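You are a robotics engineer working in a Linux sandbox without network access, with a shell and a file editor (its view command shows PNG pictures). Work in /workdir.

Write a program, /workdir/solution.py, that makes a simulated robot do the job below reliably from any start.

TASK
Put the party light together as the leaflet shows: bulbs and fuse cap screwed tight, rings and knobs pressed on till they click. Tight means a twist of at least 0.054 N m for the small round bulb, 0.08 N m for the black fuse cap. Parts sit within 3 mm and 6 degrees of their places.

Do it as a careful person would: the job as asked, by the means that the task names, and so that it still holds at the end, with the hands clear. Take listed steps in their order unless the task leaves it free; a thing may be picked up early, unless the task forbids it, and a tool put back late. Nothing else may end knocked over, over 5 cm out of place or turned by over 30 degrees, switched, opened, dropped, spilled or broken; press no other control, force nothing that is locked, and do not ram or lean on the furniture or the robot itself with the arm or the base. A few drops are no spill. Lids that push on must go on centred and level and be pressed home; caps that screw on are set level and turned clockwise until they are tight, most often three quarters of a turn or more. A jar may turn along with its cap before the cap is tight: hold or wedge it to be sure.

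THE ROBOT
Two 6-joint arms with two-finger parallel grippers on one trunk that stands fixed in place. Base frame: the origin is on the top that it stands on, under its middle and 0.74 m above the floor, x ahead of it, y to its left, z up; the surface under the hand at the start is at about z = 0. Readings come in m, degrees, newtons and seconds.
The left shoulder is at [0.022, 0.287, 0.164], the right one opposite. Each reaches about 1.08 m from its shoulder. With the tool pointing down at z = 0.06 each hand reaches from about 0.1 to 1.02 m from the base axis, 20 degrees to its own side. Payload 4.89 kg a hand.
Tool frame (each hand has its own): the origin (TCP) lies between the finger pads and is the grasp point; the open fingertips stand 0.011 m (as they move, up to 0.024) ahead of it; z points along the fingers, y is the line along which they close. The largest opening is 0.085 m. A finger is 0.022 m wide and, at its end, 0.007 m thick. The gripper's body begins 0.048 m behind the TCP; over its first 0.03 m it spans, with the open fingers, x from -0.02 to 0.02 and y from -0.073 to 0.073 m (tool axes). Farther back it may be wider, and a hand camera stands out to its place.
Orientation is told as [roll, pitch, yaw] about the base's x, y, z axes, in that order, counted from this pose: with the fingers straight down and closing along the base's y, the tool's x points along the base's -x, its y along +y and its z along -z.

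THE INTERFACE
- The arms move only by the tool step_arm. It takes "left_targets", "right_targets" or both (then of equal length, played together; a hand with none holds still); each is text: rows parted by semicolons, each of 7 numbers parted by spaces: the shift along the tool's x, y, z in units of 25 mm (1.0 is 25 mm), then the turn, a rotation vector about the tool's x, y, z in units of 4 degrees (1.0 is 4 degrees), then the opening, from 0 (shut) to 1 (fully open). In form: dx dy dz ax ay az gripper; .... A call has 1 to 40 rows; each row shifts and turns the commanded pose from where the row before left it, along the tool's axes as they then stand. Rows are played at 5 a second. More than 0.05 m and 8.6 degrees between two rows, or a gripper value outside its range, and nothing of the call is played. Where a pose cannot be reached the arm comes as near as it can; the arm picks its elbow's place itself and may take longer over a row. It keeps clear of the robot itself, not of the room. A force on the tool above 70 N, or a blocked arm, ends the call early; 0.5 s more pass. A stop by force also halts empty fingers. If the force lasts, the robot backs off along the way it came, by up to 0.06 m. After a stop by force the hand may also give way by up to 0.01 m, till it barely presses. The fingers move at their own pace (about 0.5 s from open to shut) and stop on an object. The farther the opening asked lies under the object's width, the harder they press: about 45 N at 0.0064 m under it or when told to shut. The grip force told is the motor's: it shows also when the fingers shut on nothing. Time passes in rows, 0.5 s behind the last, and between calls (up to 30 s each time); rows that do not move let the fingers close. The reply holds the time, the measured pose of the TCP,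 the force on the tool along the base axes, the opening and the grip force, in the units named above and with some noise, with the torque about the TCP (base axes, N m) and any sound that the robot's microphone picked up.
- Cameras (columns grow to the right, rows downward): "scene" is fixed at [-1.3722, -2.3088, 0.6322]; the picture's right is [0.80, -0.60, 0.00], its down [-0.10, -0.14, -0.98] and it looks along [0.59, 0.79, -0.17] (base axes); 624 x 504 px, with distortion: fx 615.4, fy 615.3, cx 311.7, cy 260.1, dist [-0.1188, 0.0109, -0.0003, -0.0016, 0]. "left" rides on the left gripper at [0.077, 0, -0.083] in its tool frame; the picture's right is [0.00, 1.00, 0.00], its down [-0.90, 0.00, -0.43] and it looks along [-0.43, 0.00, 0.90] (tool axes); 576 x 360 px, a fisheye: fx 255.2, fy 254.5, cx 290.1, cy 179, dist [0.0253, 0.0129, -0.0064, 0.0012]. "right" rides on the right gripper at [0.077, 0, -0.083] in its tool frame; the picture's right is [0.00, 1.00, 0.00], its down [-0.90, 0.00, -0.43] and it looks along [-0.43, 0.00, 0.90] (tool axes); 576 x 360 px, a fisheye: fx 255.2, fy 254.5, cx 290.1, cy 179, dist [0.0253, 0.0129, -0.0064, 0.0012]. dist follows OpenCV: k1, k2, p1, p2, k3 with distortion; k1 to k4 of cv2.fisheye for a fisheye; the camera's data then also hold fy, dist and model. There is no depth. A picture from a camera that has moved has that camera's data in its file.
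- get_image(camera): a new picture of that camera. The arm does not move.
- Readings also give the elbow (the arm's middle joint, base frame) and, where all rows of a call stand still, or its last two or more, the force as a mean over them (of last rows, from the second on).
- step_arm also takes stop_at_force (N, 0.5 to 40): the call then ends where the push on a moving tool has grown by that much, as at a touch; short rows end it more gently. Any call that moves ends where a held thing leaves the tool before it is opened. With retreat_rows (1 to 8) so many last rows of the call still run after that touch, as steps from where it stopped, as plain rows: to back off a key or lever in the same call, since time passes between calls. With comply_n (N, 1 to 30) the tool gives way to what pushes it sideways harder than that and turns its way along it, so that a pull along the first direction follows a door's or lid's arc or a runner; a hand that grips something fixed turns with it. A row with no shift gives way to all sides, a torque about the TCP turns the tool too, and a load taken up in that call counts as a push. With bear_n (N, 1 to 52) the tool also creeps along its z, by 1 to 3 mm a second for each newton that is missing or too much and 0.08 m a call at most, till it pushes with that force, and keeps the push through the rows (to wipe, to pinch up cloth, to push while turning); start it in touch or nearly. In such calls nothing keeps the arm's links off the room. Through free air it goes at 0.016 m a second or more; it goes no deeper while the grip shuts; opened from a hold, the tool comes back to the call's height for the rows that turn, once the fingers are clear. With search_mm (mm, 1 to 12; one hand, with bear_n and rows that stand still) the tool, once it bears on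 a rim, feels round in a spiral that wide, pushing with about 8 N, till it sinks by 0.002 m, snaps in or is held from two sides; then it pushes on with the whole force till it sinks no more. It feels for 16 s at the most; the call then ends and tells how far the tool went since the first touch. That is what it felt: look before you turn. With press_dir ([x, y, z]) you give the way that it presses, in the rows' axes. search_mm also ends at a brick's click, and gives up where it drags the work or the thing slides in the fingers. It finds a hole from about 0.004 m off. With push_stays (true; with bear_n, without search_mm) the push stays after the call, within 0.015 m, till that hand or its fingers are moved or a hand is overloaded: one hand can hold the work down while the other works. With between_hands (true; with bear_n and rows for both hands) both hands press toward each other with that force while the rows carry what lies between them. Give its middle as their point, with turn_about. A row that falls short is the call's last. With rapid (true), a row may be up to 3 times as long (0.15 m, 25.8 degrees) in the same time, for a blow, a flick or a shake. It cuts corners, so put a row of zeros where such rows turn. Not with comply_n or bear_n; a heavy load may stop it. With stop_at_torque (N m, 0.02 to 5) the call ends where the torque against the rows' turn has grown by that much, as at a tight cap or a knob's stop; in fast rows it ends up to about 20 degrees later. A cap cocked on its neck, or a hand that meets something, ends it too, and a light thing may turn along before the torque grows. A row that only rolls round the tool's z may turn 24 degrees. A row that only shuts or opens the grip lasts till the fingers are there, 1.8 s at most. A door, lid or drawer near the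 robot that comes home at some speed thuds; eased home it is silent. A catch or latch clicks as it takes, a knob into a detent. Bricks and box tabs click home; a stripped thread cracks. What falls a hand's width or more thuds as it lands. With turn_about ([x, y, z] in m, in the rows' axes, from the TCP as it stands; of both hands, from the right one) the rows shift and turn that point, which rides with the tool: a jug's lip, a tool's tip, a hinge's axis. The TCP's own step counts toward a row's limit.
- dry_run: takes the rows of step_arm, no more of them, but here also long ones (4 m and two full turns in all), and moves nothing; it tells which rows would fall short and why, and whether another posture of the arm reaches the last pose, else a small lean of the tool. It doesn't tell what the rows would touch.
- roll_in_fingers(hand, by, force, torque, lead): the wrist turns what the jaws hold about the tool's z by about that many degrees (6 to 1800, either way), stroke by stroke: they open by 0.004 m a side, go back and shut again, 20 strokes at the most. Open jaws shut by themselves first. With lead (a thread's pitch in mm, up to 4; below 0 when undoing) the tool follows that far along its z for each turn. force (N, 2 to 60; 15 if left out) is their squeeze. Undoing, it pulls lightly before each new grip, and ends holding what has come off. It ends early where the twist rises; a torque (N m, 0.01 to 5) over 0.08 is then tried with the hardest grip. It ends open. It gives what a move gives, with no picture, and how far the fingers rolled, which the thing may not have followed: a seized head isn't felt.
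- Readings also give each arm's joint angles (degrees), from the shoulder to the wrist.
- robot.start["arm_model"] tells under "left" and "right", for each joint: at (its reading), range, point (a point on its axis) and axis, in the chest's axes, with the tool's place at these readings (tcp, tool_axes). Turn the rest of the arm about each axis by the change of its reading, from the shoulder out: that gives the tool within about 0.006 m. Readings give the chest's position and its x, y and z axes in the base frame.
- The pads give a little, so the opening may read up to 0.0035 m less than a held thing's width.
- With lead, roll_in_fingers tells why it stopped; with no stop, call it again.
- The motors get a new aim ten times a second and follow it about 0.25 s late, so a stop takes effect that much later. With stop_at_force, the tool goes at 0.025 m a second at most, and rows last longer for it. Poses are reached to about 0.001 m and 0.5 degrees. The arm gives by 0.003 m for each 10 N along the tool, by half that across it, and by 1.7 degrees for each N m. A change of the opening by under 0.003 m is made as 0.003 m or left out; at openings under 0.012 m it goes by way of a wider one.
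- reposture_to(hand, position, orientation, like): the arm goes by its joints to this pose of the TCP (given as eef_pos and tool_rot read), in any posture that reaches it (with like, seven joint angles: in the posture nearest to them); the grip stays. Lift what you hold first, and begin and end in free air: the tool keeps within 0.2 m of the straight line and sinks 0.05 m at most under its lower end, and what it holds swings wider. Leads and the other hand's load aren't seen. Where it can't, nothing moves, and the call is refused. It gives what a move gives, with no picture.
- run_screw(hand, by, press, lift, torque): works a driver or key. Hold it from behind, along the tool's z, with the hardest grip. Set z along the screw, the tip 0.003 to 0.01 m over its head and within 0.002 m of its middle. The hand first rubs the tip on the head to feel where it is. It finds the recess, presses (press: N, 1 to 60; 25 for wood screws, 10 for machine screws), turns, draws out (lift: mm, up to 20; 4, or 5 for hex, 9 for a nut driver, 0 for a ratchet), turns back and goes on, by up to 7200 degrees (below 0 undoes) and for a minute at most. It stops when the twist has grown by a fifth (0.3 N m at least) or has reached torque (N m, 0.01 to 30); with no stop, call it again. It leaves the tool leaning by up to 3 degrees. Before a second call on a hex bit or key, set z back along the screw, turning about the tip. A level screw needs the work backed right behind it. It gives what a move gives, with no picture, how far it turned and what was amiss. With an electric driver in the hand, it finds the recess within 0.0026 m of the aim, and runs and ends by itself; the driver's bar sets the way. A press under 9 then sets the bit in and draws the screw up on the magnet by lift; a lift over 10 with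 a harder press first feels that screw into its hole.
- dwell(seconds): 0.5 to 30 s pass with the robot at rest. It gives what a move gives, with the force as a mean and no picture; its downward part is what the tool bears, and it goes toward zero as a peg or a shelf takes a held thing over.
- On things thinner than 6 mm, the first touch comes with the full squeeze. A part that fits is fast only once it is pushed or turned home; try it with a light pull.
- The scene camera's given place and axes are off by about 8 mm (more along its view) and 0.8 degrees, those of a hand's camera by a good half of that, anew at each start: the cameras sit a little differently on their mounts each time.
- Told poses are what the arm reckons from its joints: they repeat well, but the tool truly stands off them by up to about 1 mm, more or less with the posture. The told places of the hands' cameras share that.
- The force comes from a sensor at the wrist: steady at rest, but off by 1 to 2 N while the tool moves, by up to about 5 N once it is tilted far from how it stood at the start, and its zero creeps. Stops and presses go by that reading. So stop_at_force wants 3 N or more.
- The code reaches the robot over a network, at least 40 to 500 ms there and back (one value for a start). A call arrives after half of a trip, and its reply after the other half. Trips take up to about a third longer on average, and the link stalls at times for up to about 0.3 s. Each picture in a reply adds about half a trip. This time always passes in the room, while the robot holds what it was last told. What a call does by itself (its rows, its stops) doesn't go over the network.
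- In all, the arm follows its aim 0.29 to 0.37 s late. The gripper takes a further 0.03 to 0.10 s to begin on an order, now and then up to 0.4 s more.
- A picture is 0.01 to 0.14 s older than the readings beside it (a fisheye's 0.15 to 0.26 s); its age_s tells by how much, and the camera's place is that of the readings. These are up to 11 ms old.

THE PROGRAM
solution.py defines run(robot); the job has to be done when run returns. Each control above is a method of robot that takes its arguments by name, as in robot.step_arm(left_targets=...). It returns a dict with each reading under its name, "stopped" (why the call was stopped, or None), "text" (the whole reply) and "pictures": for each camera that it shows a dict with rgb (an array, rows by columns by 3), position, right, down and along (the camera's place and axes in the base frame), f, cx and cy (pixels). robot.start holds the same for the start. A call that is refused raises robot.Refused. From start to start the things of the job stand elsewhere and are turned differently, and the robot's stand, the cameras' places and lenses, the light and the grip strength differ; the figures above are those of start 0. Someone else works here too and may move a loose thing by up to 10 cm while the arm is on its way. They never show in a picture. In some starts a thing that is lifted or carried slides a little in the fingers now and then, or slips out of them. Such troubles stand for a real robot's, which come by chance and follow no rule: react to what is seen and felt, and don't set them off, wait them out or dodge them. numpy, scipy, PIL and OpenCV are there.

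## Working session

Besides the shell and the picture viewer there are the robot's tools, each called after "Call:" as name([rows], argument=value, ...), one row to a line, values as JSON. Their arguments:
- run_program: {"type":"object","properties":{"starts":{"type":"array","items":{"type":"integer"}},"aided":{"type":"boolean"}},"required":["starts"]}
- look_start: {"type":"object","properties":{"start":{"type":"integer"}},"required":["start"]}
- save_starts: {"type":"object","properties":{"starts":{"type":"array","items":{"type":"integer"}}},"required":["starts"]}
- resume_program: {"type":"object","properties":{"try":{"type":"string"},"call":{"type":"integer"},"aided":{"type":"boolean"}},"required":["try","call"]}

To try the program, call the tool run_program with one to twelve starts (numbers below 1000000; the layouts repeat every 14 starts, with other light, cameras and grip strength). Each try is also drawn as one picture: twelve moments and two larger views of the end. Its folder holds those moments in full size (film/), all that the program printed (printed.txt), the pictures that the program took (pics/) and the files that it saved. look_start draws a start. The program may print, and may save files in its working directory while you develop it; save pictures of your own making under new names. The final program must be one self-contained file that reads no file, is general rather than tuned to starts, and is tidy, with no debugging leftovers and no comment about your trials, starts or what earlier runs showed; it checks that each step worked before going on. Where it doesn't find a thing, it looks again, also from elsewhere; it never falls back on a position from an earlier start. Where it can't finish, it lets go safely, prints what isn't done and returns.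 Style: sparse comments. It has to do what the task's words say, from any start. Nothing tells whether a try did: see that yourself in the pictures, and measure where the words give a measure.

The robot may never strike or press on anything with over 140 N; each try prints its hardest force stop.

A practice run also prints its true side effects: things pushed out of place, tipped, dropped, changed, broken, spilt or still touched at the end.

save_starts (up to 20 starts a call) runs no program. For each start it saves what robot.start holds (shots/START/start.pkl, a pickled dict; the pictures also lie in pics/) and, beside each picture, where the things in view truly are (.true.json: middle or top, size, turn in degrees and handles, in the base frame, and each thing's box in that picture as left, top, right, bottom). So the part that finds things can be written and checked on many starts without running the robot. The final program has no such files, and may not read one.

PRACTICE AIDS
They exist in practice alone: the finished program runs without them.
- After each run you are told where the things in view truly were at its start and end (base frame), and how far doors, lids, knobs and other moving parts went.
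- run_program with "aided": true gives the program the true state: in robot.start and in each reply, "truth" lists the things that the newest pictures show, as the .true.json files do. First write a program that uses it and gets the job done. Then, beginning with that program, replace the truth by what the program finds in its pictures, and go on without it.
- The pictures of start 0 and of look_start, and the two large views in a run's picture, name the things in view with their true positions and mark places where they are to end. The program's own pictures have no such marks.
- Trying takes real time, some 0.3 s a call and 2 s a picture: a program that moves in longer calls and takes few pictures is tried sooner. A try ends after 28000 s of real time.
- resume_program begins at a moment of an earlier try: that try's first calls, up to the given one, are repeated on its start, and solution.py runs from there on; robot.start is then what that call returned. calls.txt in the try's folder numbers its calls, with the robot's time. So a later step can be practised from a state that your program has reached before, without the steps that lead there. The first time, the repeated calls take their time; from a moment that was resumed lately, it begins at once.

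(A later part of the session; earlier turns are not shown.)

Call:
run_program(starts=[140,141,142,143,144,145,146])

```text
start 140: the program ran to its end; ended at 1681 s after 659 calls; force stops 0; side effects: none; picture: runs/028_start140/film.png
truly, at the start (base frame, m): party light case middle [0.353, -0.007, 0.039], turned -91.0 degrees; lamp reflector middle [0.296, 0.43, 0.007], turned -86.0 degrees; red lamp dome middle [0.013, 0.198, 0.026], turned -86.0 degrees; lamp reflector middle [0.151, 0.114, 0.007], turned 126.0 degrees; yellow lamp dome middle [0.398, 0.278, 0.026], turned -11.0 degrees; lamp reflector middle [0.222, 0.222, 0.007], turned -121.0 degrees; green lamp dome middle [0.193, 0.348, 0.026], turned -37.0 degrees; lamp reflector middle [0.348, 0.359, 0.007], turned 133.0 degrees; blue lamp dome middle [0.311, 0.266, 0.026], turned 170.0 degrees; cartridge fuse middle [0.228, -0.436, 0.021], turned -90.0 degrees; small round bulb middle [0.218, -0.045, 0.01], turned -107.0 degrees; chrome dome ring middle [0.162, 0.036, 0.007], turned -94.0 degrees; small round bulb middle [0.348, -0.246, 0.01], turned -153.0 degrees; chrome dome ring middle [0.358, -0.503, 0.007], turned -81.0 degrees; small round bulb middle [0.157, -0.326, 0.01], turned 144.0 degrees; chrome dome ring middle [0.119, -0.078, 0.007], turned -45.0 degrees
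truly, at the end (base frame, m): party light case middle [0.353, -0.007, 0.039], turned -92.0 degrees; red lamp dome middle [0.384, 0.124, 0.09], turned -116.0 degrees; yellow lamp dome middle [0.381, 0.036, 0.09], turned 19.0 degrees; green lamp dome middle [0.379, -0.05, 0.09], turned -21.0 degrees; blue lamp dome middle [0.377, -0.139, 0.09], turned 124.0 degrees; chrome dome ring middle [0.377, -0.139, 0.065], turned 56.0 degrees; chrome dome ring middle [0.379, -0.051, 0.065], turned -109.0 degrees; chrome dome ring middle [0.384, 0.125, 0.065], turned 9.0 degrees; chrome dome ring middle [0.381, 0.037, 0.065], turned -59.0 degrees; cream control knob middle [0.311, 0.126, 0.069], turned -172.0 degrees; cream control knob middle [0.309, 0.055, 0.069], turned -80.0 degrees; black fuse cap middle [0.304, -0.137, 0.084], turned -131.0 degrees; insulating tape middle [0.6, -0.54, 0.01], turned -90.0 degrees; wire basket middle [0.6, 0.43, 0.075], turned -86.0 degrees; dish soap middle [0.65, -0.43, 0.113], turned -102.0 degrees; bulb block middle [0.227, -0.336, 0.008], turned -90.0 degrees
left 0 sim 1680.9 real 2407

start 141: the program ran to its end; ended at 2112 s after 788 calls; force stops 0; side effects: none; picture: runs/028_start141/film.png
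truly, at the start (base frame, m): party light case middle [0.229, 0.139, 0.039], turned 1.0 degrees; lamp reflector middle [0.4, 0.588, 0.007], turned -132.0 degrees; red lamp dome middle [0.317, 0.35, 0.026], turned 106.0 degrees; lamp reflector middle [0.269, 0.494, 0.007], turned -24.0 degrees; yellow lamp dome middle [0.309, 0.646, 0.026], turned -16.0 degrees; lamp reflector middle [0.191, 0.386, 0.007], turned -3.0 degrees; green lamp dome middle [0.211, 0.565, 0.026], turned 100.0 degrees; lamp reflector middle [0.122, 0.314, 0.007], turned 150.0 degrees; blue lamp dome middle [0.403, 0.355, 0.026], turned -87.0 degrees; cartridge fuse middle [0.163, -0.259, 0.021], turned -94.0 degrees; small round bulb middle [0.406, -0.138, 0.01], turned 171.0 degrees; chrome dome ring middle [0.563, -0.234, 0.007], turned 164.0 degrees; small round bulb middle [0.413, -0.01, 0.01], turned -160.0 degrees; chrome dome ring middle [0.298, -0.33, 0.007], turned 1.0 degrees; small round bulb middle [0.592, -0.153, 0.01], turned 76.0 degrees; chrome dome ring middle [0.303, -0.073, 0.007], turned -164.0 degrees
truly, at the end (base frame, m): party light case middle [0.229, 0.139, 0.039], turned 0.0 degrees; red lamp dome middle [0.097, 0.166, 0.09], turned -104.0 degrees; yellow lamp dome middle [0.185, 0.166, 0.09], turned 59.0 degrees; green lamp dome middle [0.273, 0.167, 0.09], turned 71.0 degrees; blue lamp dome middle [0.361, 0.167, 0.09], turned -120.0 degrees; cartridge fuse middle [0.361, 0.094, 0.074], turned -3.0 degrees; chrome dome ring middle [0.185, 0.166, 0.065], turned -76.0 degrees; chrome dome ring middle [0.361, 0.168, 0.065], turned 61.0 degrees; chrome dome ring middle [0.097, 0.165, 0.065], turned -59.0 degrees; chrome dome ring middle [0.273, 0.167, 0.065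], turned 56.0 degrees; cream control knob middle [0.097, 0.092, 0.069], turned 137.0 degrees; cream control knob middle [0.169, 0.093, 0.069], turned 89.0 degrees; black fuse cap middle [0.361, 0.095, 0.084], turned -95.0 degrees
left 0 sim 2111.5 real 2445

start 142: the program ran to its end; ended at 1801 s after 671 calls; force stops 0; side effects: none; picture: runs/028_start142/film.png
truly, at the start (base frame, m): party light case middle [0.301, -0.058, 0.039], turned -89.0 degrees; lamp reflector middle [0.423, 0.404, 0.007], turned 143.0 degrees; red lamp dome middle [0.125, 0.229, 0.026], turned -58.0 degrees; lamp reflector middle [0.226, 0.237, 0.007], turned 55.0 degrees; yellow lamp dome middle [0.415, 0.266, 0.026], turned 65.0 degrees; lamp reflector middle [0.422, -0.01, 0.007], turned -8.0 degrees; green lamp dome middle [0.129, -0.014, 0.026], turned 174.0 degrees; lamp reflector middle [0.11, 0.074, 0.007], turned -20.0 degrees; blue lamp dome middle [0.261, 0.377, 0.026], turned -11.0 degrees; cartridge fuse middle [0.215, -0.478, 0.021], turned -87.0 degrees; small round bulb middle [0.419, -0.316, 0.01], turned 69.0 degrees; chrome dome ring middle [0.132, -0.567, 0.007], turned -52.0 degrees; small round bulb middle [0.352, -0.287, 0.01], turned 146.0 degrees; chrome dome ring middle [0.341, -0.381, 0.007], turned 12.0 degrees; small round bulb middle [0.56, -0.327, 0.01], turned -130.0 degrees; chrome dome ring middle [0.473, -0.556, 0.007], turned -178.0 degrees
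truly, at the end (base frame, m): party light case middle [0.302, -0.058, 0.039], turned -89.0 degrees; red lamp dome middle [0.328, 0.074, 0.09], turned -58.0 degrees; yellow lamp dome middle [0.329, -0.015, 0.09], turned 89.0 degrees; green lamp dome middle [0.329, -0.102, 0.09], turned 113.0 degrees; blue lamp dome middle [0.33, -0.19, 0.09], turned -86.0 degrees; cartridge fuse middle [0.257, -0.191, 0.074], turned 139.0 degrees; chrome dome ring middle [0.327, 0.074, 0.065], turned 98.0 degrees; chrome dome ring middle [0.328, -0.014, 0.065], turned 57.0 degrees; chrome dome ring middle [0.329, -0.102, 0.065], turned 168.0 degrees; chrome dome ring middle [0.33, -0.19, 0.065], turned 177.0 degrees; cream control knob middle [0.255, 0.001, 0.069], turned -136.0 degrees; cream control knob middle [0.254, 0.073, 0.069], turned -134.0 degrees; black fuse cap middle [0.257, -0.191, 0.084], turned 31.0 degrees; insulating tape middle [0.6, -0.59, 0.01], turned -90.0 degrees; dish soap middle [0.65, -0.48, 0.113], turned -102.0 degrees; bulb block middle [0.209, -0.378, 0.008], turned -87.0 degrees
left 0 sim 1801.3 real 2100

start 143: the program ran to its end; ended at 650 s after 524 calls; force stops 0; side effects: party bulb is still touched; picture: runs/028_start143/film.png
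truly, at the start (base frame, m): party light case middle [0.328, 0.051, 0.039], turned -90.0 degrees; lamp reflector middle [0.235, 0.463, 0.007], turned -43.0 degrees; red lamp dome middle [0.178, 0.338, 0.026], turned 72.0 degrees; lamp reflector middle [0.144, 0.145, 0.007], turned 175.0 degrees; yellow lamp dome middle [0.35, 0.446, 0.026], turned -107.0 degrees; lamp reflector middle [0.163, 0.528, 0.007], turned -27.0 degrees; green lamp dome middle [0.056, 0.115, 0.026], turned -14.0 degrees; lamp reflector middle [0.291, 0.34, 0.007], turned -75.0 degrees; blue lamp dome middle [0.425, 0.315, 0.026], turned -101.0 degrees; cartridge fuse middle [0.218, -0.403, 0.021], turned -89.0 degrees; small round bulb middle [0.12, -0.065, 0.01], turned 77.0 degrees; chrome dome ring middle [0.446, -0.302, 0.007], turned -125.0 degrees; small round bulb middle [0.211, 0.155, 0.01], turned -37.0 degrees; chrome dome ring middle [0.271, -0.496, 0.007], turned -67.0 degrees; small round bulb middle [0.195, 0.04, 0.01], turned 108.0 degrees; chrome dome ring middle [0.389, -0.199, 0.007], turned -176.0 degrees
truly, at the end (base frame, m): party light case middle [0.327, 0.053, 0.039], turned -89.0 degrees; lamp reflector middle [0.355, 0.009, 0.071], turned 107.0 degrees; red lamp dome middle [0.178, 0.338, 0.026], turned 72.0 degrees; lamp reflector middle [0.355, -0.079, 0.071], turned 148.0 degrees; lamp reflector middle [0.352, 0.185, 0.071], turned -27.0 degrees; green lamp dome middle [0.056, 0.115, 0.026], turned -14.0 degrees; lamp reflector middle [0.354, 0.097, 0.071], turned -120.0 degrees; blue lamp dome middle [0.425, 0.315, 0.026], turned -101.0 degrees; small round bulb middle [0.12, -0.065, 0.01], turned 77.0 degrees; chrome dome ring middle [0.446, -0.302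, 0.007], turned -125.0 degrees; small round bulb middle [0.309, 0.32, 0.077], turned -177.0 degrees; chrome dome ring middle [0.271, -0.496, 0.007], turned -67.0 degrees; small round bulb middle [0.195, 0.04, 0.01], turned 108.0 degrees; chrome dome ring middle [0.389, -0.199, 0.007], turned -176.0 degrees; small round bulb middle [0.012, -0.217, 0.01], turned 165.0 degrees; chrome dome ring middle [0.084, -0.181, 0.007], turned -89.0 degrees
Stopped: there is no room to put the bulb down. Not done: red bulb, yellow bulb, green bulb, blue bulb, red dome, yellow dome, green dome, blue dome, red ring, yellow ring, green ring, blue ring, fuse, cap, knob, knob
Still in the left hand: there is no room to put the bulb down.
left 16 sim 648.0 real 788

start 144: the program ran to its end; ended at 1601 s after 673 calls; force stops 0; side effects: none; picture: runs/028_start144/film.png
truly, at the start (base frame, m): party light case middle [0.305, 0.14, 0.039], turned -90.0 degrees; lamp reflector middle [0.179, 0.659, 0.007], turned -177.0 degrees; red lamp dome middle [0.422, 0.569, 0.026], turned 158.0 degrees; lamp reflector middle [0.16, 0.253, 0.007], turned -108.0 degrees; yellow lamp dome middle [0.307, 0.681, 0.026], turned 94.0 degrees; lamp reflector middle [0.26, 0.395, 0.007], turned -19.0 degrees; green lamp dome middle [0.226, 0.511, 0.026], turned 91.0 degrees; lamp reflector middle [0.441, 0.318, 0.007], turned 7.0 degrees; blue lamp dome middle [0.328, 0.491, 0.026], turned -57.0 degrees; cartridge fuse middle [0.255, -0.292, 0.021], turned -83.0 degrees; small round bulb middle [0.434, 0.144, 0.01], turned -138.0 degrees; chrome dome ring middle [0.357, -0.181, 0.007], turned 58.0 degrees; small round bulb middle [0.434, -0.066, 0.01], turned 115.0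 degrees; chrome dome ring middle [0.121, -0.015, 0.007], turned 160.0 degrees; small round bulb middle [0.226, -0.366, 0.01], turned 120.0 degrees; chrome dome ring middle [0.476, -0.248, 0.007], turned -34.0 degrees
truly, at the end (base frame, m): party light case middle [0.304, 0.141, 0.039], turned -90.0 degrees; red lamp dome middle [0.331, 0.273, 0.09], turned 158.0 degrees; yellow lamp dome middle [0.331, 0.184, 0.09], turned 4.0 degrees; green lamp dome middle [0.331, 0.097, 0.09], turned 16.0 degrees; blue lamp dome middle [0.332, 0.009, 0.09], turned -149.0 degrees; chrome dome ring middle [0.331, 0.273, 0.065], turned 95.0 degrees; chrome dome ring middle [0.331, 0.009, 0.065], turned 145.0 degrees; chrome dome ring middle [0.331, 0.097, 0.065], turned -75.0 degrees; chrome dome ring middle [0.331, 0.185, 0.065], turned -88.0 degrees; cream control knob middle [0.258, 0.273, 0.069], turned -63.0 degrees; cream control knob middle [0.258, 0.201, 0.069], turned 137.0 degrees; black fuse cap middle [0.258, 0.009, 0.084], turned -56.0 degrees; insulating tape middle [0.6, -0.39, 0.01], turned -90.0 degrees
left 0 sim 1600.8 real 1913

start 145: the program ran to its end; ended at 1976 s after 730 calls; force stops 0; side effects: none; picture: runs/028_start145/film.png
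truly, at the start (base frame, m): party light case middle [0.28, 0.13, 0.039], turned -90.0 degrees; lamp reflector middle [0.437, 0.265, 0.007], turned -152.0 degrees; red lamp dome middle [0.198, 0.539, 0.026], turned -125.0 degrees; lamp reflector middle [0.147, 0.317, 0.007], turned -18.0 degrees; yellow lamp dome middle [0.339, 0.424, 0.026], turned -147.0 degrees; lamp reflector middle [0.305, 0.557, 0.007], turned 101.0 degrees; green lamp dome middle [0.415, 0.666, 0.026], turned -145.0 degrees; lamp reflector middle [0.246, 0.66, 0.007], turned 172.0 degrees; blue lamp dome middle [0.426, 0.438, 0.026], turned 172.0 degrees; cartridge fuse middle [0.228, -0.33, 0.021], turned -94.0 degrees; small round bulb middle [0.356, -0.336, 0.01], turned -93.0 degrees; chrome dome ring middle [0.121, -0.098, 0.007], turned 103.0 degrees; small round bulb middle [0.086, -0.007, 0.01], turned 113.0 degrees; chrome dome ring middle [0.346, -0.133, 0.007], turned -102.0 degrees; small round bulb middle [0.432, -0.31, 0.01], turned -114.0 degrees; chrome dome ring middle [0.095, 0.079, 0.007], turned -169.0 degrees
truly, at the end (base frame, m): party light case middle [0.279, 0.13, 0.039], turned -91.0 degrees; red lamp dome middle [0.308, 0.262, 0.09], turned 115.0 degrees; yellow lamp dome middle [0.307, 0.174, 0.09], turned 122.0 degrees; green lamp dome middle [0.305, 0.085, 0.09], turned 122.0 degrees; blue lamp dome middle [0.306, -0.002, 0.09], turned 97.0 degrees; chrome dome ring middle [0.306, 0.086, 0.065], turned 12.0 degrees; chrome dome ring middle [0.308, 0.262, 0.065], turned -71.0 degrees; chrome dome ring middle [0.305, -0.002, 0.065], turned -155.0 degrees; chrome dome ring middle [0.307, 0.174, 0.065], turned -178.0 degrees; cream control knob middle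 [0.234, 0.191, 0.069], turned -136.0 degrees; cream control knob middle [0.235, 0.263, 0.069], turned -173.0 degrees; black fuse cap middle [0.232, -0.001, 0.084], turned -38.0 degrees; insulating tape middle [0.6, -0.39, 0.01], turned -90.0 degrees
left 0 sim 1976.0 real 2224

start 146: the program ran to its end; ended at 1630 s after 649 calls; force stops 0; side effects: none; picture: runs/028_start146/film.png
truly, at the start (base frame, m): party light case middle [0.305, 0.14, 0.039], turned -90.0 degrees; lamp reflector middle [0.18, 0.184, 0.007], turned -155.0 degrees; red lamp dome middle [0.357, 0.407, 0.026], turned -106.0 degrees; lamp reflector middle [0.068, 0.305, 0.007], turned -91.0 degrees; yellow lamp dome middle [0.425, 0.506, 0.026], turned 27.0 degrees; lamp reflector middle [0.177, 0.109, 0.007], turned -65.0 degrees; green lamp dome middle [0.185, 0.508, 0.026], turned 95.0 degrees; lamp reflector middle [0.177, 0.423, 0.007], turned -144.0 degrees; blue lamp dome middle [0.326, 0.582, 0.026], turned 12.0 degrees; cartridge fuse middle [0.244, -0.279, 0.021], turned -104.0 degrees; small round bulb middle [0.178, 0.033, 0.01], turned -45.0 degrees; chrome dome ring middle [0.447, 0.082, 0.007], turned 114.0 degrees; small round bulb middle [0.374, -0.155, 0.01], turned -108.0 degrees; chrome dome ring middle [0.383, -0.225, 0.007], turned -79.0 degrees; small round bulb middle [0.473, -0.207, 0.01], turned 135.0 degrees; chrome dome ring middle [0.444, -0.123, 0.007], turned 15.0 degrees
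truly, at the end (base frame, m): party light case middle [0.305, 0.141, 0.039], turned -90.0 degrees; lamp reflector middle [0.333, 0.008, 0.071], turned 177.0 degrees; lamp reflector middle [0.332, 0.184, 0.071], turned 29.0 degrees; yellow lamp dome middle [0.425, 0.506, 0.026], turned 27.0 degrees; green lamp dome middle [0.185, 0.508, 0.026], turned 95.0 degrees; cartridge fuse middle [0.244, -0.279, 0.021], turned -104.0 degrees; small round bulb middle [0.332, 0.097, 0.085], turned 79.0 degrees; chrome dome ring middle [0.447, 0.082, 0.007], turned 114.0 degrees; chrome dome ring middle [0.383, -0.225, 0.007], turned -79.0 degrees; small round bulb middle [0.332, 0.185, 0.085], turned 137.0 degrees; chrome dome ring middle [0.444, -0.123, 0.007], turned 15.0 degrees; small round bulb middle [0.16, -0.32, 0.01], turned -121.0 degrees; chrome dome ring middle [0.332, -0.376, 0.007], turned -23.0 degrees; cream control knob middle [0.077, -0.125, 0.009], turned 124.0 degrees; cream control knob middle [0.575, -0.27, 0.009], turned -111.0 degrees; black fuse cap middle [0.103, -0.202, 0.012], turned -133.0 degrees
Stopped: the bulb doesn't go in. Not done: blue bulb, red dome, yellow dome, green dome, blue dome, red ring, yellow ring, green ring, blue ring, fuse, cap, knob, knob
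left 13 sim 1629.8 real 1497
```

```bash
cd /workdir && cat tmp/summ.py && cat tmp/rec.py && ls runs/028_start143 && grep -n "^==" runs/028_start143/notes.txt | head; tail -60 runs/028_start143/notes.txt | cut -c1-330
```

```text
import sys,re,glob
import numpy as np
def steps(f):
    cur=None
    for l in open(f):
        l=l.rstrip()
        if l.startswith('=='):
            if cur: yield cur
            cur=[l]
        elif cur is not None: cur.append(l)
    if cur: yield cur
def short(l):
    l=re.sub(r'np.float64|array|TRUE |believed ','',l); l=re.sub(r'\s+',' ',l).replace('[ ','[').replace(' ]',']').replace('tilt ','t').replace('the twist at the wrist rose to the torque asked for','T')
    if l.startswith((' down',' felt')): l=l.split('[')[0]
    if 'doubts' in l: l='SURVEY '+l[l.index('doubts'):]
    return l.strip()
def odd(st):
    t='\n'.join(st)
    if t.count('take ')!=1 or 'LOST' in t or 'Trace' in t or t.count(' down ')>1 or 'search' in t or 'leant' in t or 'blocked' in t or t.count('touch z')>1: return True
    for m in re.finditer(r'TRUE (hand|set|grip|fast) \[(.*?)\] tilt (\d+)',t):
        if np.abs(np.array(m[2].split(),float)[:2]).max()>2.4 or (m[1]!='grip' and int(m[3])>3): return True
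    return False
if __name__=='__main__':
  for f in sorted(glob.glob(f'/workdir/runs/{sys.argv[1]}*/notes.txt')):
    print('#',f.split('/')[-2])
    for st in steps(f):
        if (len(sys.argv)>4 or odd(st)) and (len(sys.argv)<3 or re.search(sys.argv[2],st[0])):
            L=[short(l) for l in st if not re.match(r'\s+(pic|case|dry|glance \[\(|TRUE table|confirm|grip 0|\[\d+ )|calibration|      ',l) or 'leant' in l or 'blocked' in l]
            print(' '.join(L)[:int(sys.argv[3]) if len(sys.argv)>3 else 700])
import sys,re,glob
from summ import steps,short
for f in sorted(glob.glob(f'/workdir/runs/{sys.argv[1]}*/notes.txt')):
    print('#',f.split('/')[-2])
    for st in steps(f):
        if len(sys.argv)>3 and not re.search(sys.argv[3],st[0]): continue
        out=[]
        for l in st:
            if re.match(r'\s+(pic|case|dry|glance \[\(|TRUE (table|hand|set|fast|grip)|confirm|grip 0|seen|touch|press|LOST|search|\[\d+ )|calibration|      ',l) and not re.search('leant|blocked|above 70|too high',l): continue
            l=short(l)
            if l.startswith('SURVEY'): l='SURV%d'%l.count('[0.')
            l=re.sub(r'recognised (\w+ )?\w+ \[(.*?)\] \[.*? (\S+)\]',r'R[\2] \3',l)
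            if re.match(r'R\[.* 0\.[01]\d$',l): l='r'
            if l.startswith('rec ') and out[-1]=='r' and max(abs(float(x)) for x in re.search(r'\[(.*?)\]',l)[1].split())>40: continue
            l=re.sub(r'lay down at \[.*?\] axis \[.* (\S+)\] tool \[.* (\S+)\]',r'lay a\1 t\2',l)
            out.append(l[:150])
        print(' '.join(out)[:int(sys.argv[2])])
calls.txt
film
film.png
log.txt
notes.txt
pics
printed.txt
solution.py
views.pkl
16:== reflector red t=140.3 call 56
32:== reflector yellow t=190.9 call 75
48:== reflector green t=229.7 call 93
66:== reflector blue t=277.9 call 112
84:== bulb red t=323.1 call 131
   dry left [ 44.25   0.22   0.03  38.94 100.45 -12.05] [-160.15    0.48    0.3    -0.1    89.7    -0.35] left hand would fall short: row 1 (row 1: the arm would meet the robot's body; short by 0.024 m and 0.0 degrees; another posture of the arm reaches the last pose)
   dry left [-91.26   0.17   0.03  23.97  56.84  51.5 ] [-160.15    0.48    0.3    -0.1    89.7    -0.35] left hand would fall short: row 1 (row 1: the arm would meet the robot's body; short by 0.024 m and 0.0 degrees; another posture of the arm reaches the last pose)
   dry left [-71.     0.22   0.03   9.61  50.88  75.57] [-160.15    0.48    0.3    -0.1    89.7    -0.35] left hand would fall short: row 1 (row 1: the arm would meet the robot's body; short by 0.024 m and 0.0 degrees; another posture of the arm reaches the last pose)
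   dry left [-69.02   0.26   0.03  38.29  77.04  16.46] [-160.15    0.48    0.3    -0.1    89.7    -0.35] left hand would fall short: row 1 (row 1: the arm would meet the robot's body; short by 0.024 m and 0.0 degrees; another posture of the arm reaches the last pose)
   dry left [20.32  0.2   0.03 28.57 60.57 42.67] [-160.15    0.48    0.3    -0.1    89.7    -0.35] left hand would fall short: row 1 (row 1: the arm would meet the robot's body; short by 0.024 m and 0.0 degrees; another posture of the arm reaches the last pose)
   dry left [ 15.87   0.27   0.03  30.89 116.96 -36.55] [-160.15    0.48    0.3    -0.1    89.7    -0.35] left hand would fall short: row 1 (row 1: the arm would meet the robot's body; short by 0.024 m and 0.0 degrees; another posture of the arm reaches the last pose)
   dry left [-98.38   0.15   0.03  38.17  76.64  16.98] [-160.15    0.48    0.3    -0.1    89.7    -0.35] left hand would fall short: row 1 (row 1: the arm would meet the robot's body; short by 0.024 m and 0.0 degrees; another posture of the arm reaches the last pose)
   dry left [-22.91   0.19   0.03  26.6  121.19 -45.36] [-160.15    0.48    0.3    -0.1    89.7    -0.35] left hand would fall short: row 1 (row 1: the arm would meet the robot's body; short by 0.024 m and 0.0 degrees; another posture of the arm reaches the last pose)
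   dry left [ 56.36   0.23   0.03  34.84 111.25 -26.9 ] [-160.15    0.48    0.3    -0.1    89.7    -0.35] left hand would fall short: row 1 (row 1: the arm would meet the robot's body; short by 0.024 m and 0.0 degrees; another posture of the arm reaches the last pose)
   dry left [-57.88   0.3    0.03  40.09  89.03   1.76] [-160.15    0.48    0.3    -0.1    89.7    -0.35] left hand would fall short: row 1 (row 1: the arm would meet the robot's body; short by 0.024 m and 0.0 degrees; another posture of the arm reaches the last pose)
   dry left [-83.69   0.2    0.03  39.96  86.33   4.97] [-160.15    0.48    0.3    -0.1    89.7    -0.35] left hand would fall short: row 1 (row 1: the arm would meet the robot's body; short by 0.024 m and 0.0 degrees; another posture of the arm reaches the last pose)
   dry left [42.48  0.28  0.03 39.49 82.38  9.75] [-160.15    0.48    0.3    -0.1    89.7    -0.35] left hand would fall short: row 1 (row 1: the arm would meet the robot's body; short by 0.024 m and 0.0 degrees; another posture of the arm reaches the last pose)
   dry left [ 66.59   0.23   0.03  26.32 121.41 -45.89] [-160.15    0.48    0.3    -0.1    89.7    -0.35] left hand would fall short: row 1 (row 1: the arm would meet the robot's body; short by 0.024 m and 0.0 degrees; another posture of the arm reaches the last pose)
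   dry left [-47.33   0.32   0.03  38.7  101.44 -13.3 ] [-160.15    0.48    0.3    -0.1    89.7    -0.35] left hand would fall short: row 1 (row 1: the arm would meet the robot's body; short by 0.024 m and 0.0 degrees; another posture of the arm reaches the last pose)
   dry left [-70.32   0.23   0.03  39.58  97.01  -7.79] [-160.15    0.48    0.3    -0.1    89.7    -0.35] left hand would fall short: row 1 (row 1: the arm would meet the robot's body; short by 0.024 m and 0.0 degrees; another posture of the arm reaches the last pose)
   dry left [53.31  0.31  0.03 39.87 94.69 -4.99] [-160.15    0.48    0.3    -0.1    89.7    -0.35] left hand would fall short: row 1 (row 1: the arm would meet the robot's body; short by 0.024 m and 0.0 degrees; another posture of the arm reaches the last pose)
   dry left [-58.17   0.24   0.03  36.43 108.06 -22.18] [-160.15    0.48    0.3    -0.1    89.7    -0.35] left hand would fall short: row 1 (row 1: the arm would meet the robot's body; short by 0.024 m and 0.0 degrees; another posture of the arm reaches the last pose)
   dry left [ 63.35   0.33   0.03  36.82 107.16 -20.9 ] [-160.15    0.48    0.3    -0.1    89.7    -0.35] left hand would fall short: row 1 (row 1: the arm would meet the robot's body; short by 0.024 m and 0.0 degrees; another posture of the arm reaches the last pose)
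   dry left [-55.44   0.3    0.03  34.93  68.91  27.86] [-160.15    0.48    0.3    -0.1    89.7    -0.35] left hand would fall short: row 1 (row 1: the arm would meet the robot's body; short by 0.024 m and 0.0 degrees; another posture of the arm reaches the last pose)
   dry left [ 73.44   0.23   0.03  10.59 128.9  -72.81] [-160.15    0.48    0.3    -0.1    89.7    -0.35] left hand would fall short: row 1 (row 1: the arm would meet the robot's body; short by 0.024 m and 0.0 degrees; another posture of the arm reaches the last pose)
   dry left [-47.67   0.25   0.03  29.27 118.73 -40.02] [-160.15    0.48    0.3    -0.1    89.7    -0.35] left hand would fall short: row 1 (row 1: the arm would meet the robot's body; short by 0.024 m and 0.0 degrees; another posture of the arm reaches the last pose)
   dry left [-39.96   0.24   0.03  15.66 127.4  -64.63] [-160.15    0.48    0.3    -0.1    89.7    -0.35] left hand would fall short: row 1 (row 1: the arm would meet the robot's body; short by 0.024 m and 0.0 degrees; another posture of the arm reaches the last pose)
   dry left [-26.74   0.32   0.03   2.23 130.05 -85.93] [-160.15    0.48    0.3    -0.1    89.7    -0.35] left hand would fall short: row 1 (row 1: the arm would meet the robot's body; short by 0.024 m and 0.0 degrees; another posture of the arm reaches the last pose)
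   dry left [-34.16   0.13   0.03  40.    93.07  -3.05] [-160.15    0.48    0.3    -0.1    89.7    -0.35] left hand would fall short: row 1 (row 1: the arm would meet the robot's body; short by 0.024 m and 0.0 degrees; another posture of the arm reaches the last pose)
   dry left [-18.08   0.16   0.03  38.58 101.91 -13.9 ] [-160.15    0.48    0.3    -0.1    89.7    -0.35] left hand would fall short: row 1 (row 1: the arm would meet the robot's body; short by 0.024 m and 0.0 degrees; another posture of the arm reaches the last pose)
   dry left [ -3.77   0.17   0.03  34.8  111.32 -27.01] [-160.15    0.48    0.3    -0.1    89.7    -0.35] left hand would fall short: row 1 (row 1: the arm would meet the robot's body; short by 0.024 m and 0.0 degrees; another posture of the arm reaches the last pose)
   dry left [ 74.58   0.55   0.03  30.32 117.61 -37.8 ] [-160.15    0.48    0.3    -0.1    89.7    -0.35] left hand would fall short: row 1, 2, 3 (row 1: the arm would meet the robot's body; short by 0.021 m and 0.0 degrees; another posture of the arm reaches the last pose)
   dry left [ 78.58   0.55   0.03  14.57 127.78 -66.41] [-160.15    0.48    0.3    -0.1    89.7    -0.35] left hand would fall short: row 1, 2, 3 (row 1: the arm would meet the robot's body; short by 0.021 m and 0.0 degrees; another posture of the arm reaches the last pose)
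   dry left [ 46.56   0.7    0.03 -13.03  51.73 111.1 ] [-160.15    0.48    0.3    -0.1    89.7    -0.35] left hand would fall short: row 1, 2, 3, 4, 5, 6, 7 (row 1: the arm would meet the robot's body; short by 0.029 m and 0.0 degrees; another posture of the arm reaches the last pose)
   dry left [ 68.82   0.76   0.03  27.52 120.4  -43.57] [-160.15    0.48    0.3    -0.1    89.7    -0.35] left hand would fall short: row 1, 2 (row 1: the arm would meet the robot's body; short by 0.021 m and 0.0 degrees; another posture of the arm reaches the last pose)
   dry left [ 50.82   0.71   0.03 -32.91  65.66 148.11] [-160.15    0.48    0.3    -0.1    89.7    -0.35] left hand would fall short: row 1, 2, 3 (row 1: the arm would meet the robot's body; short by 0.021 m and 0.0 degrees; another posture of the arm reaches the last pose)
   dry left [31.33  0.25  0.03 35.9  70.79 25.05] [-160.15    0.48    0.3    -0.1    89.7    -0.35] left hand would fall short: row 1 (row 1: the arm would meet the robot's body; short by 0.024 m and 0.0 degrees; another posture of the arm reaches the last pose)
   dry left [ 50.71   0.81   0.03 -16.14  52.78 116.18] [-160.15    0.48    0.3    -0.1    89.7    -0.35] left hand would fall short: row 1, 2, 3 (row 1: the arm would meet the robot's body; short by 0.021 m and 0.0 degrees; another posture of the arm reaches the last pose)
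   dry left [  70.74    0.76    0.03  -15.97  127.29 -114.68] [-160.15    0.48    0.3    -0.1    89.7    -0.35] left hand would fall short: row 1, 2, 3, 4, 5, 6 (row 1: the arm would meet the robot's body; short by 0.029 m and 0.0 degrees; another posture of the arm reaches the last pose)
   dry left [15.89  0.15  0.03 39.09 80.22 12.41] [-160.15    0.48    0.3    -0.1    89.7    -0.35] left hand would fall short: row 1 (row 1: the arm would meet the robot's body; short by 0.024 m and 0.0 degrees; another posture of the arm reaches the last pose)
   dry left [ 51.76   0.71   0.03  33.26 113.83 -31.03] [-160.15    0.48    0.3    -0.1    89.7    -0.35] left hand would fall short: row 1, 2, 3 (row 1: the arm would meet the robot's body; short by 0.021 m and 0.0 degrees; another posture of the arm reaches the last pose)
   dry left [ 54.77   0.82   0.03 -34.32  67.85 151.69] [-160.15    0.48    0.3    -0.1    89.7    -0.35] left hand would fall short: row 1, 2, 3 (row 1: the arm would meet the robot's body; short by 0.021 m and 0.0 degrees; another posture of the arm reaches the last pose)
   dry left [  66.31    0.75    0.03  -34.36  112.08 -150.6 ] [-160.15    0.48    0.3    -0.1    89.7    -0.35] left hand would fall short: row 1 (row 1: the arm would meet the robot's body; short by 0.024 m and 0.0 degrees; another posture of the arm reaches the last pose)
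   dry left [52.02  0.63  0.03 38.09 76.39 17.31] [-160.15    0.48    0.3    -0.1    89.7    -0.35] left hand would fall short: row 1, 2, 3, 4, 5, 6 (row 1: the arm would meet the robot's body; short by 0.027 m and 0.0 degrees; another posture of the arm reaches the last pose)
   dry left [58.12  0.65  0.03 40.07 91.6  -1.3 ] [-160.15    0.48    0.3    -0.1    89.7    -0.35] left hand would fall short: row 1, 2, 3, 4, 5, 6 (row 1: the arm would meet the robot's body; short by 0.027 m and 0.0 degrees; another posture of the arm reaches the last pose)
   dry left [ 68.6    0.55   0.03  37.98 103.96 -16.57] [-160.15    0.48    0.3    -0.1    89.7    -0.35] left hand would fall short: row 1, 2, 3 (row 1: the arm would meet the robot's body; short by 0.021 m and 0.0 degrees; another posture of the arm reaches the last pose)
   dry left [35.48  0.32  0.03 -4.1  50.08 96.97] [-160.15    0.48    0.3    -0.1    89.7    -0.35] left hand would fall short: row 1, 2, 3 (row 1: the arm would meet the robot's body; short by 0.021 m and 0.0 degrees; another posture of the arm reaches the last pose)
   dry left [ 64.03   0.66   0.03  36.98 106.75 -20.34] [-160.15    0.48    0.3    -0.1    89.7    -0.35] left hand would fall short: row 1, 2, 3, 4, 5, 6 (row 1: the arm would meet the robot's body; short by 0.027 m and 0.0 degrees; another posture of the arm reaches the last pose)
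   dry left [ 75.82   0.45   0.03  30.87 116.98 -36.6 ] [-160.15    0.48    0.3    -0.1    89.7    -0.35] left hand would fall short: row 1, 2, 3 (row 1: the arm would meet the robot's body; short by 0.021 m and 0.0 degrees; another posture of the arm reaches the last pose)
   dry left [  68.03    0.85    0.03  -33.77  113.05 -149.05] [-160.15    0.48    0.3    -0.1    89.7    -0.35] left hand would fall short: row 1, 2 (row 1: the arm would meet the robot's body; short by 0.021 m and 0.0 degrees; another posture of the arm reaches the last pose)
   dry left [ 55.51   0.71   0.03  19.53 125.75 -58.13] [-160.15    0.48    0.3    -0.1    89.7    -0.35] left hand would fall short: row 1, 2 (row 1: the arm would meet the robot's body; short by 0.021 m and 0.0 degrees; another posture of the arm reaches the last pose)
   dry left [ 23.57   0.27   0.03  18.19 126.37 -60.41] [-160.15    0.48    0.3    -0.1    89.7    -0.35] left hand would fall short: row 1 (row 1: the arm would meet the robot's body; short by 0.024 m and 0.0 degrees; another posture of the arm reaches the last pose)
   dry left [-55.     0.33   0.3   -0.    90.     0.  ] [-160.15    0.48    0.3    -0.1    89.7    -0.35] left hand would fall short: row 1 (row 1: the arm would meet the robot's body; short by 0.024 m and 0.0 degrees; another posture of the arm reaches the last pose)
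   dry left [-90.    0.3   0.3  -0.   90.   -0. ] [-160.15    0.48    0.3    -0.1    89.7    -0.35] left hand would fall short: row 1 (row 1: the arm would meet the robot's body; short by 0.024 m and 0.0 degrees; another posture of the arm reaches the last pose)
   dry left [-130.      0.38    0.3    -0.     90.      0.  ] [-160.15    0.48    0.3    -0.1    89.7    -0.35] left hand would fall short: row 1 (row 1: the arm would meet the robot's body; short by 0.024 m and 0.0 degrees; another posture of the arm reaches the last pose)
   dry left [-160.      0.48    0.3    -0.     90.     -0.  ] [-160.15    0.48    0.3    -0.1    89.7    -0.35] left hand would fall short: row 1 (row 1: the arm would meet the robot's body; short by 0.024 m and 0.0 degrees; another posture of the arm reaches the last pose)
   dry left [-55.     0.33   0.3   -0.    90.     0.  ] [-160.15    0.48    0.3    -0.1    89.7    -0.35] left hand would fall short: row 1 (row 1: the arm would meet the robot's body; short by 0.024 m and 0.0 degrees; another posture of the arm reaches the last pose)
   dry left [-90.    0.3   0.3  -0.   90.   -0. ] [-160.15    0.48    0.3    -0.1    89.7    -0.35] left hand would fall short: row 1 (row 1: the arm would meet the robot's body; short by 0.024 m and 0.0 degrees; another posture of the arm reaches the last pose)
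   dry left [-130.      0.38    0.3    -0.     90.      0.  ] [-160.15    0.48    0.3    -0.1    89.7    -0.35] left hand would fall short: row 1 (row 1: the arm would meet the robot's body; short by 0.024 m and 0.0 degrees; another posture of the arm reaches the last pose)
   dry left [-160.      0.48    0.3    -0.     90.     -0.  ] [-160.15    0.48    0.3    -0.1    89.7    -0.35] left hand would fall short: row 1 (row 1: the arm would meet the robot's body; short by 0.024 m and 0.0 degrees; another posture of the arm reaches the last pose)
   [188 step] left hand out of reach, approached as far as the arm can: row 1 (row 1: the arm would meet the robot's body; short by 0.019 m and 0.0 degrees)
   dry left [-55.     0.33   0.3   -0.    90.     0.  ] [-160.15    0.48    0.3    -0.1    89.7    -0.35] left hand would fall short: row 1 (row 1: the arm would meet the robot's body; short by 0.024 m and 0.0 degrees; another posture of the arm reaches the last pose)
   dry left [-90.    0.3   0.3  -0.   90.   -0. ] [-160.15    0.48    0.3    -0.1    89.7    -0.35] left hand would fall short: row 1 (row 1: the arm would meet the robot's body; short by 0.024 m and 0.0 degrees; another posture of the arm reaches the last pose)
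   dry left [-130.      0.38    0.3    -0.     90.      0.  ] [-160.15    0.48    0.3    -0.1    89.7    -0.35] left hand would fall short: row 1 (row 1: the arm would meet the robot's body; short by 0.024 m and 0.0 degrees; another posture of the arm reaches the last pose)
   dry left [-160.      0.48    0.3    -0.     90.     -0.  ] [-160.15    0.48    0.3    -0.1    89.7    -0.35] left hand would fall short: row 1 (row 1: the arm would meet the robot's body; short by 0.024 m and 0.0 degrees; another posture of the arm reaches the last pose)
```

```bash
cd /workdir && awk '/^== bulb blue/{p=1} p' runs/028_start146/notes.txt | grep -v "^      \|pic \|   case" | cut -c1-250 | head -120
```

```text
== bulb blue t=825.0 call 250
   search bulb at [0.18067196 0.18421782]
   dry left [ 34.26   0.2    0.12 -14.96  91.1    4.11] [-55.41   0.33   0.3   -0.2   89.9   -0.21] left hand would fall short: row 32 (row 32: the arm would meet the robot's body; short by 0.007 m and 1.0 degrees; no clear posture reaches the last p
   search bulb at [0.18590682 0.04444496]
   search bulb at [0.076 0.008]
   search bulb at [ 0.668 -0.528]
   search bulb at [0.116 0.512]
   search bulb at [-0.044 -0.472]
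   search bulb at [ 0.588 -0.384]
   search bulb at [ 0.524 -0.496]
   search bulb at [-0.052  0.408]
   search bulb at [ 0.156 -0.44 ]
   search bulb at [0.468 0.784]
   search bulb at [-0.036 -0.392]
   search bulb at [ 0.516 -0.072]
   search bulb at [ 0.124 -0.344]
   no way to bulb [ 0.15280219 -0.3151761   0.0122    ]
   no way to bulb [ 0.15280219 -0.3151761   0.0122    ]
   search bulb at [0.516 0.344]
   no way to bulb [ 0.15280219 -0.3151761   0.0122    ]
calibration left [    0.2    -0.      2.4    -2.      9.1    -0.2   305.2   140.     58.  -1570.2   770.7]
calibration right [   10.     -1.9    -7.5    -0.7     4.4    -3.1   305.    140.8    58.  -1569.1   845.7]
ring(0.06,0.02)0.25 fuse(0.24,-0.28)0.50 red dome(0.36,0.41)0.96 yellow dome(0.43,0.51)0.95 blue dome(0.33,0.58)0.90 cap(0.10,-0.20)0.88 knob(0.08,-0.12)0.86 knob(0.58,-0.27)0.85 green dome(0.19,0.51)0.81 ring(0.38,-0.23)0.81 ring(0.33,-0.38)0.80 rin
   dry right [ 27.36   0.15   0.12   7.02 103.29 118.18] [-55.04   0.33   0.3   -0.03  89.97  -0.07] right hand would fall short: row 13 (row 13: the arm would meet the robot's body; short by 0.012 m and 5.0 degrees; no clear posture reaches the last
   dry right [ 27.21   0.18   0.11  21.4  103.23 -30.28] [-55.04   0.33   0.3   -0.03  89.97  -0.07] right hand would fall short: row 3, 4, 5, 6, 7, 8, 9, 10, 11, 12, 13, 14, 15, 16, 17, 18, 19, 20, 21, 22, 23, 24 (row 3: the arm would meet the robot
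   dry right [ 11.22   0.16   0.11  23.82  97.82 -17.12] [-55.04   0.33   0.3   -0.03  89.97  -0.07] right hand would fall short: row 3, 4, 5, 6, 7, 8, 9, 10, 11, 12, 13, 14, 15, 16, 17, 18, 19, 20, 21 (row 3: the arm would meet the robot's body; sho
   dry right [ 41.1    0.17   0.11  17.04 108.57 -46.09] [-55.04   0.33   0.3   -0.03  89.97  -0.07] right hand would fall short: row 3, 4, 5, 6, 7, 8, 9, 10, 11, 12, 13, 14, 15, 16, 17, 18, 19, 20, 21, 22, 23, 24, 25, 26, 27, 28 (row 3: the arm woul
   dry right [ 27.36   0.15   0.12   7.02 103.29 118.18] [-89.86   0.3    0.3    0.3   90.1   -0.46] right hand would fall short: row 30 (row 30: the arm would meet the robot's body; short by 0.018 m and 2.0 degrees; no clear posture reaches the last
   recognised bulb [ 0.153 -0.315  0.012] [-0.84  0.49  0.22] 0.76
   no way to bulb [ 0.15282698 -0.31522741  0.0122    ]
   dry right [ 27.61   0.15   0.12   7.08 103.26 118.43] [-89.86   0.3    0.3    0.3   90.1   -0.46] right hand would fall short: row 16 (row 16: the arm would meet the robot's body; short by 0.015 m and 2.0 degrees; no clear posture reaches the last
   dry right [ 27.37   0.18   0.11  21.44 103.17 -30.13] [-89.86   0.3    0.3    0.3   90.1   -0.46] right hand would fall short: row 3, 4, 5, 6, 7, 8, 9, 10, 11, 12, 13, 14, 15, 16, 17, 18, 19, 20, 21, 22, 23, 24 (row 3: the arm would meet the robot
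   dry right [ 11.36   0.16   0.11  23.84  97.76 -17.  ] [-89.86   0.3    0.3    0.3   90.1   -0.46] right hand would fall short: row 3, 4, 5, 6, 7, 8, 9, 10, 11, 12, 13, 14, 15, 16, 17, 18, 19, 20, 21 (row 3: the arm would meet the robot's body; sho
   dry right [ 41.29   0.17   0.11  17.1  108.51 -45.9 ] [-89.86   0.3    0.3    0.3   90.1   -0.46] right hand would fall short: row 3, 4, 5, 6, 7, 8, 9, 10, 11, 12, 13, 14, 15, 16, 17, 18, 19, 20, 21, 22, 23, 24, 25, 26, 27, 28 (row 3: the arm woul
   recognised bulb [ 0.153 -0.315  0.012] [-0.84  0.49  0.22] 0.70
   no way to bulb [ 0.15274158 -0.31534367  0.0122    ]
   search bulb at [0.068 0.328]
   search bulb at [0.15  0.414]
   [352 step] stops so far: 1 | stopped in row 22 (left hand): the arm was blocked (arm near the robot's body); the commanded pose is now the measured one
   dry left [-13.61   0.12   0.11  18.66 106.95 -40.81] [-54.97   0.33   0.3   -0.03  90.     0.03] left hand would fall short: row 4, 5, 6, 7 (row 4: the arm would meet the robot's body; short by 0.004 m and 3.0 degrees; no clear posture reaches the
   [353 step] stops so far: 1
   dry left [-31.73   0.12   0.11  21.63 102.84 -29.26] [-54.97   0.33   0.3   -0.03  90.     0.03] left hand would fall short: row 10, 11 (row 10: the arm would meet the robot's body; short by 0.006 m and 1.0 degrees; no clear posture reaches the la
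   dry left [-13.61   0.12   0.11  18.66 106.95 -40.81] [-54.97   0.33   0.3   -0.03  90.     0.03] left hand would fall short: row 12, 13 (row 12: the arm would meet the robot's body; short by 0.014 m and 4.0 degrees; no clear posture reaches the la
   search bulb at [0.05723797 0.02048468]
   [354 step] stops so far: 1
   search bulb at [0.124 0.512]
   [356 step] stops so far: 1
   search bulb at [ 0.668 -0.52 ]
   [358 step] stops so far: 1
   [359 step] stops so far: 1
   search bulb at [ 0.588 -0.384]
   [361 step] stops so far: 1
   search bulb at [-0.044 -0.472]
   [363 step] stops so far: 1
   search bulb at [-0.06  0.04]
   [365 step] stops so far: 1
   [366 step] stops so far: 1
   search bulb at [-0.052  0.408]
   [368 step] stops so far: 1
   search bulb at [ 0.156 -0.44 ]
   [370 step] stops so far: 1
   [371 step] stops so far: 1
   search bulb at [0.468 0.784]
   [373 step] stops so far: 1
   [374 step] stops so far: 1
   search bulb at [ 0.084 -0.32 ]
   [376 step] stops so far: 1
   [377 step] stops so far: 1
   [378 step] stops so far: 1
   [380 step] stops so far: 1
   [381 step] stops so far: 1
   [382 step] stops so far: 1
   dry right [ 27.54   0.15   0.12   7.06 103.27 118.36] [-89.92   0.3    0.3    0.06  90.09   0.11] right hand would fall short: row 38, 39, 40 (row 38: the arm would meet the robot's body; short by 0.014 m and 2.0 degrees; no clear posture reaches 
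   [383 step] stops so far: 1
   [384 step] stops so far: 1
   [385 step] stops so far: 1
   dry right [ 11.3    0.16   0.11  23.83  97.79 -17.06] [-89.92   0.3    0.3    0.06  90.09   0.11] right hand would fall short: row 4, 5, 6, 7, 8, 9, 10, 11, 12, 13, 14, 15, 16, 17, 18, 19, 20, 21, 22, 23, 24 (row 4: the arm would meet the robot's 
   dry right [-7.04  0.13  0.11 24.83 92.97 -6.38] [-89.92   0.3    0.3    0.06  90.09   0.11] right hand would fall short: row 4, 5, 6, 7, 8, 9, 10, 11, 12, 13, 14, 15, 16, 17, 18, 19, 20, 21 (row 4: the arm would meet the robot's body; short by 0.0
   dry right [ 27.32   0.17   0.11  21.43 103.19 -30.17] [-89.92   0.3    0.3    0.06  90.09   0.11] right hand would fall short: row 5, 6, 7, 8, 9, 10, 11, 12, 13, 14, 15, 16, 17, 18, 19, 20, 21, 22, 23, 24, 25, 26, 27, 28 (row 5: the arm would meet
   [387 step] stops so far: 1
   [388 step] stops so far: 1
   [390 step] stops so far: 1
   dry right [ 27.54   0.15   0.12   7.06 103.27 118.36] [-54.96   0.33   0.3   -0.1   90.1    0.04] right hand would fall short: row 31 (row 31: the arm would meet the robot's body; short by 0.02 m and 2.0 degrees; no clear posture reaches the last 
   [391 step] stops so far: 1
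   recognised bulb [ 0.153 -0.315  0.012] [-0.84  0.49  0.22] 0.69
   [393 step] stops so far: 1
   no way to bulb [ 0.15270374 -0.31516057  0.0122    ]
   search bulb at [ 0.516 -0.072]
   [394 step] stops so far: 1
   search bulb at [ 0.532 -0.504]
   [396 step] stops so far: 1
   dry right [ 27.64   0.15   0.12   7.09 103.25 118.47] [-54.96   0.33   0.3   -0.1   90.1    0.04] right hand would fall short: row 15 (row 15: the arm would meet the robot's body; short by 0.011 m and 2.0 degrees; no clear posture reaches the last
   [398 step] stops so far: 1
   dry right [ 27.4    0.18   0.11  21.45 103.16 -30.1 ] [-54.96   0.33   0.3   -0.1   90.1    0.04] right hand would fall short: row 3, 4, 5, 6, 7, 8, 9, 10, 11, 12, 13, 14, 15, 16, 17, 18, 19, 20, 21, 22, 23, 24 (row 3: the arm would meet the robot
   dry right [ 11.38   0.16   0.11  23.84  97.75 -16.98] [-54.96   0.33   0.3   -0.1   90.1    0.04] right hand would fall short: row 3, 4, 5, 6, 7, 8, 9, 10, 11, 12, 13, 14, 15, 16, 17, 18, 19, 20, 21 (row 3: the arm would meet the robot's body; sho
   dry right [ 41.32   0.17   0.11  17.11 108.5  -45.87] [-54.96   0.33   0.3   -0.1   90.1    0.04] right hand would fall short: row 3, 4, 5, 6, 7, 8, 9, 10, 11, 12, 13, 14, 15, 16, 17, 18, 19, 20, 21, 22, 23, 24, 25, 26, 27, 28 (row 3: the arm woul
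   [400 step] stops so far: 1
   [401 step] stops so far: 1
   [403 step] stops so far: 1
   [404 step] stops so far: 1
   dry right [ 27.64   0.15   0.12   7.09 103.25 118.47] [-90.08   0.3    0.3   -0.4   89.8    0.02] right hand would fall short: row 31 (row 31: the arm would meet the robot's body; short by 0.019 m and 2.0 degrees; no clear posture reaches the last
   [405 step] stops so far: 1
   recognised bulb [ 0.153 -0.315  0.012] [-0.84  0.49  0.22] 0.73
   [407 step] stops so far: 1
   no way to bulb [ 0.15289299 -0.31507309  0.0122    ]
   dry right [ 27.64   0.15   0.12   7.09 103.25 118.47] [-90.08   0.3    0.3   -0.4   89.8    0.02] right hand would fall short: row 16 (row 16: the arm would meet the robot's body; short by 0.014 m and 2.0 degrees; no clear posture reaches the last
   [408 step] stops so far: 1
   dry right [ 27.39   0.18   0.11  21.45 103.16 -30.1 ] [-90.08   0.3    0.3   -0.4   89.8    0.02] right hand would fall short: row 3, 4, 5, 6, 7, 8, 9, 10, 11, 12, 13, 14, 15, 16, 17, 18, 19, 20, 21, 22, 23, 24 (row 3: the arm would meet the robot
   dry right [ 11.39   0.16   0.11  23.84  97.75 -16.97] [-90.08   0.3    0.3   -0.4   89.8    0.02] right hand would fall short: row 3, 4, 5, 6, 7, 8, 9, 10, 11, 12, 13, 14, 15, 16, 17, 18, 19, 20, 21 (row 3: the arm would meet the robot's body; sho
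   dry right [ 41.31   0.17   0.11  17.11 108.51 -45.88] [-90.08   0.3    0.3   -0.4   89.8    0.02] right hand would fall short: row 3, 4, 5, 6, 7, 8, 9, 10, 11, 12, 13, 14, 15, 16, 17, 18, 19, 20, 21, 22, 23, 24, 25, 26, 27, 28 (row 3: the arm woul
   [410 step] stops so far: 1
   [411 step] stops so far: 1
   [412 step] stops so far: 1
   [414 step] stops so far: 1
   [415 step] stops so far: 1
   recognised bulb [ 0.153 -0.315  0.012] [-0.82  0.53  0.22] 0.68
   [417 step] stops so far: 1
   no way to bulb [ 0.15280359 -0.3153866   0.0122    ]
   dry right [ 27.56   0.15   0.12   7.07 103.26 118.39] [-54.89   0.33   0.3   -0.    90.3   -0.09] right hand would fall short: row 16 (row 16: the arm would meet the robot's body; short by 0.014 m and 2.0 degrees; no clear posture reaches the last
   [418 step] stops so far: 1
```

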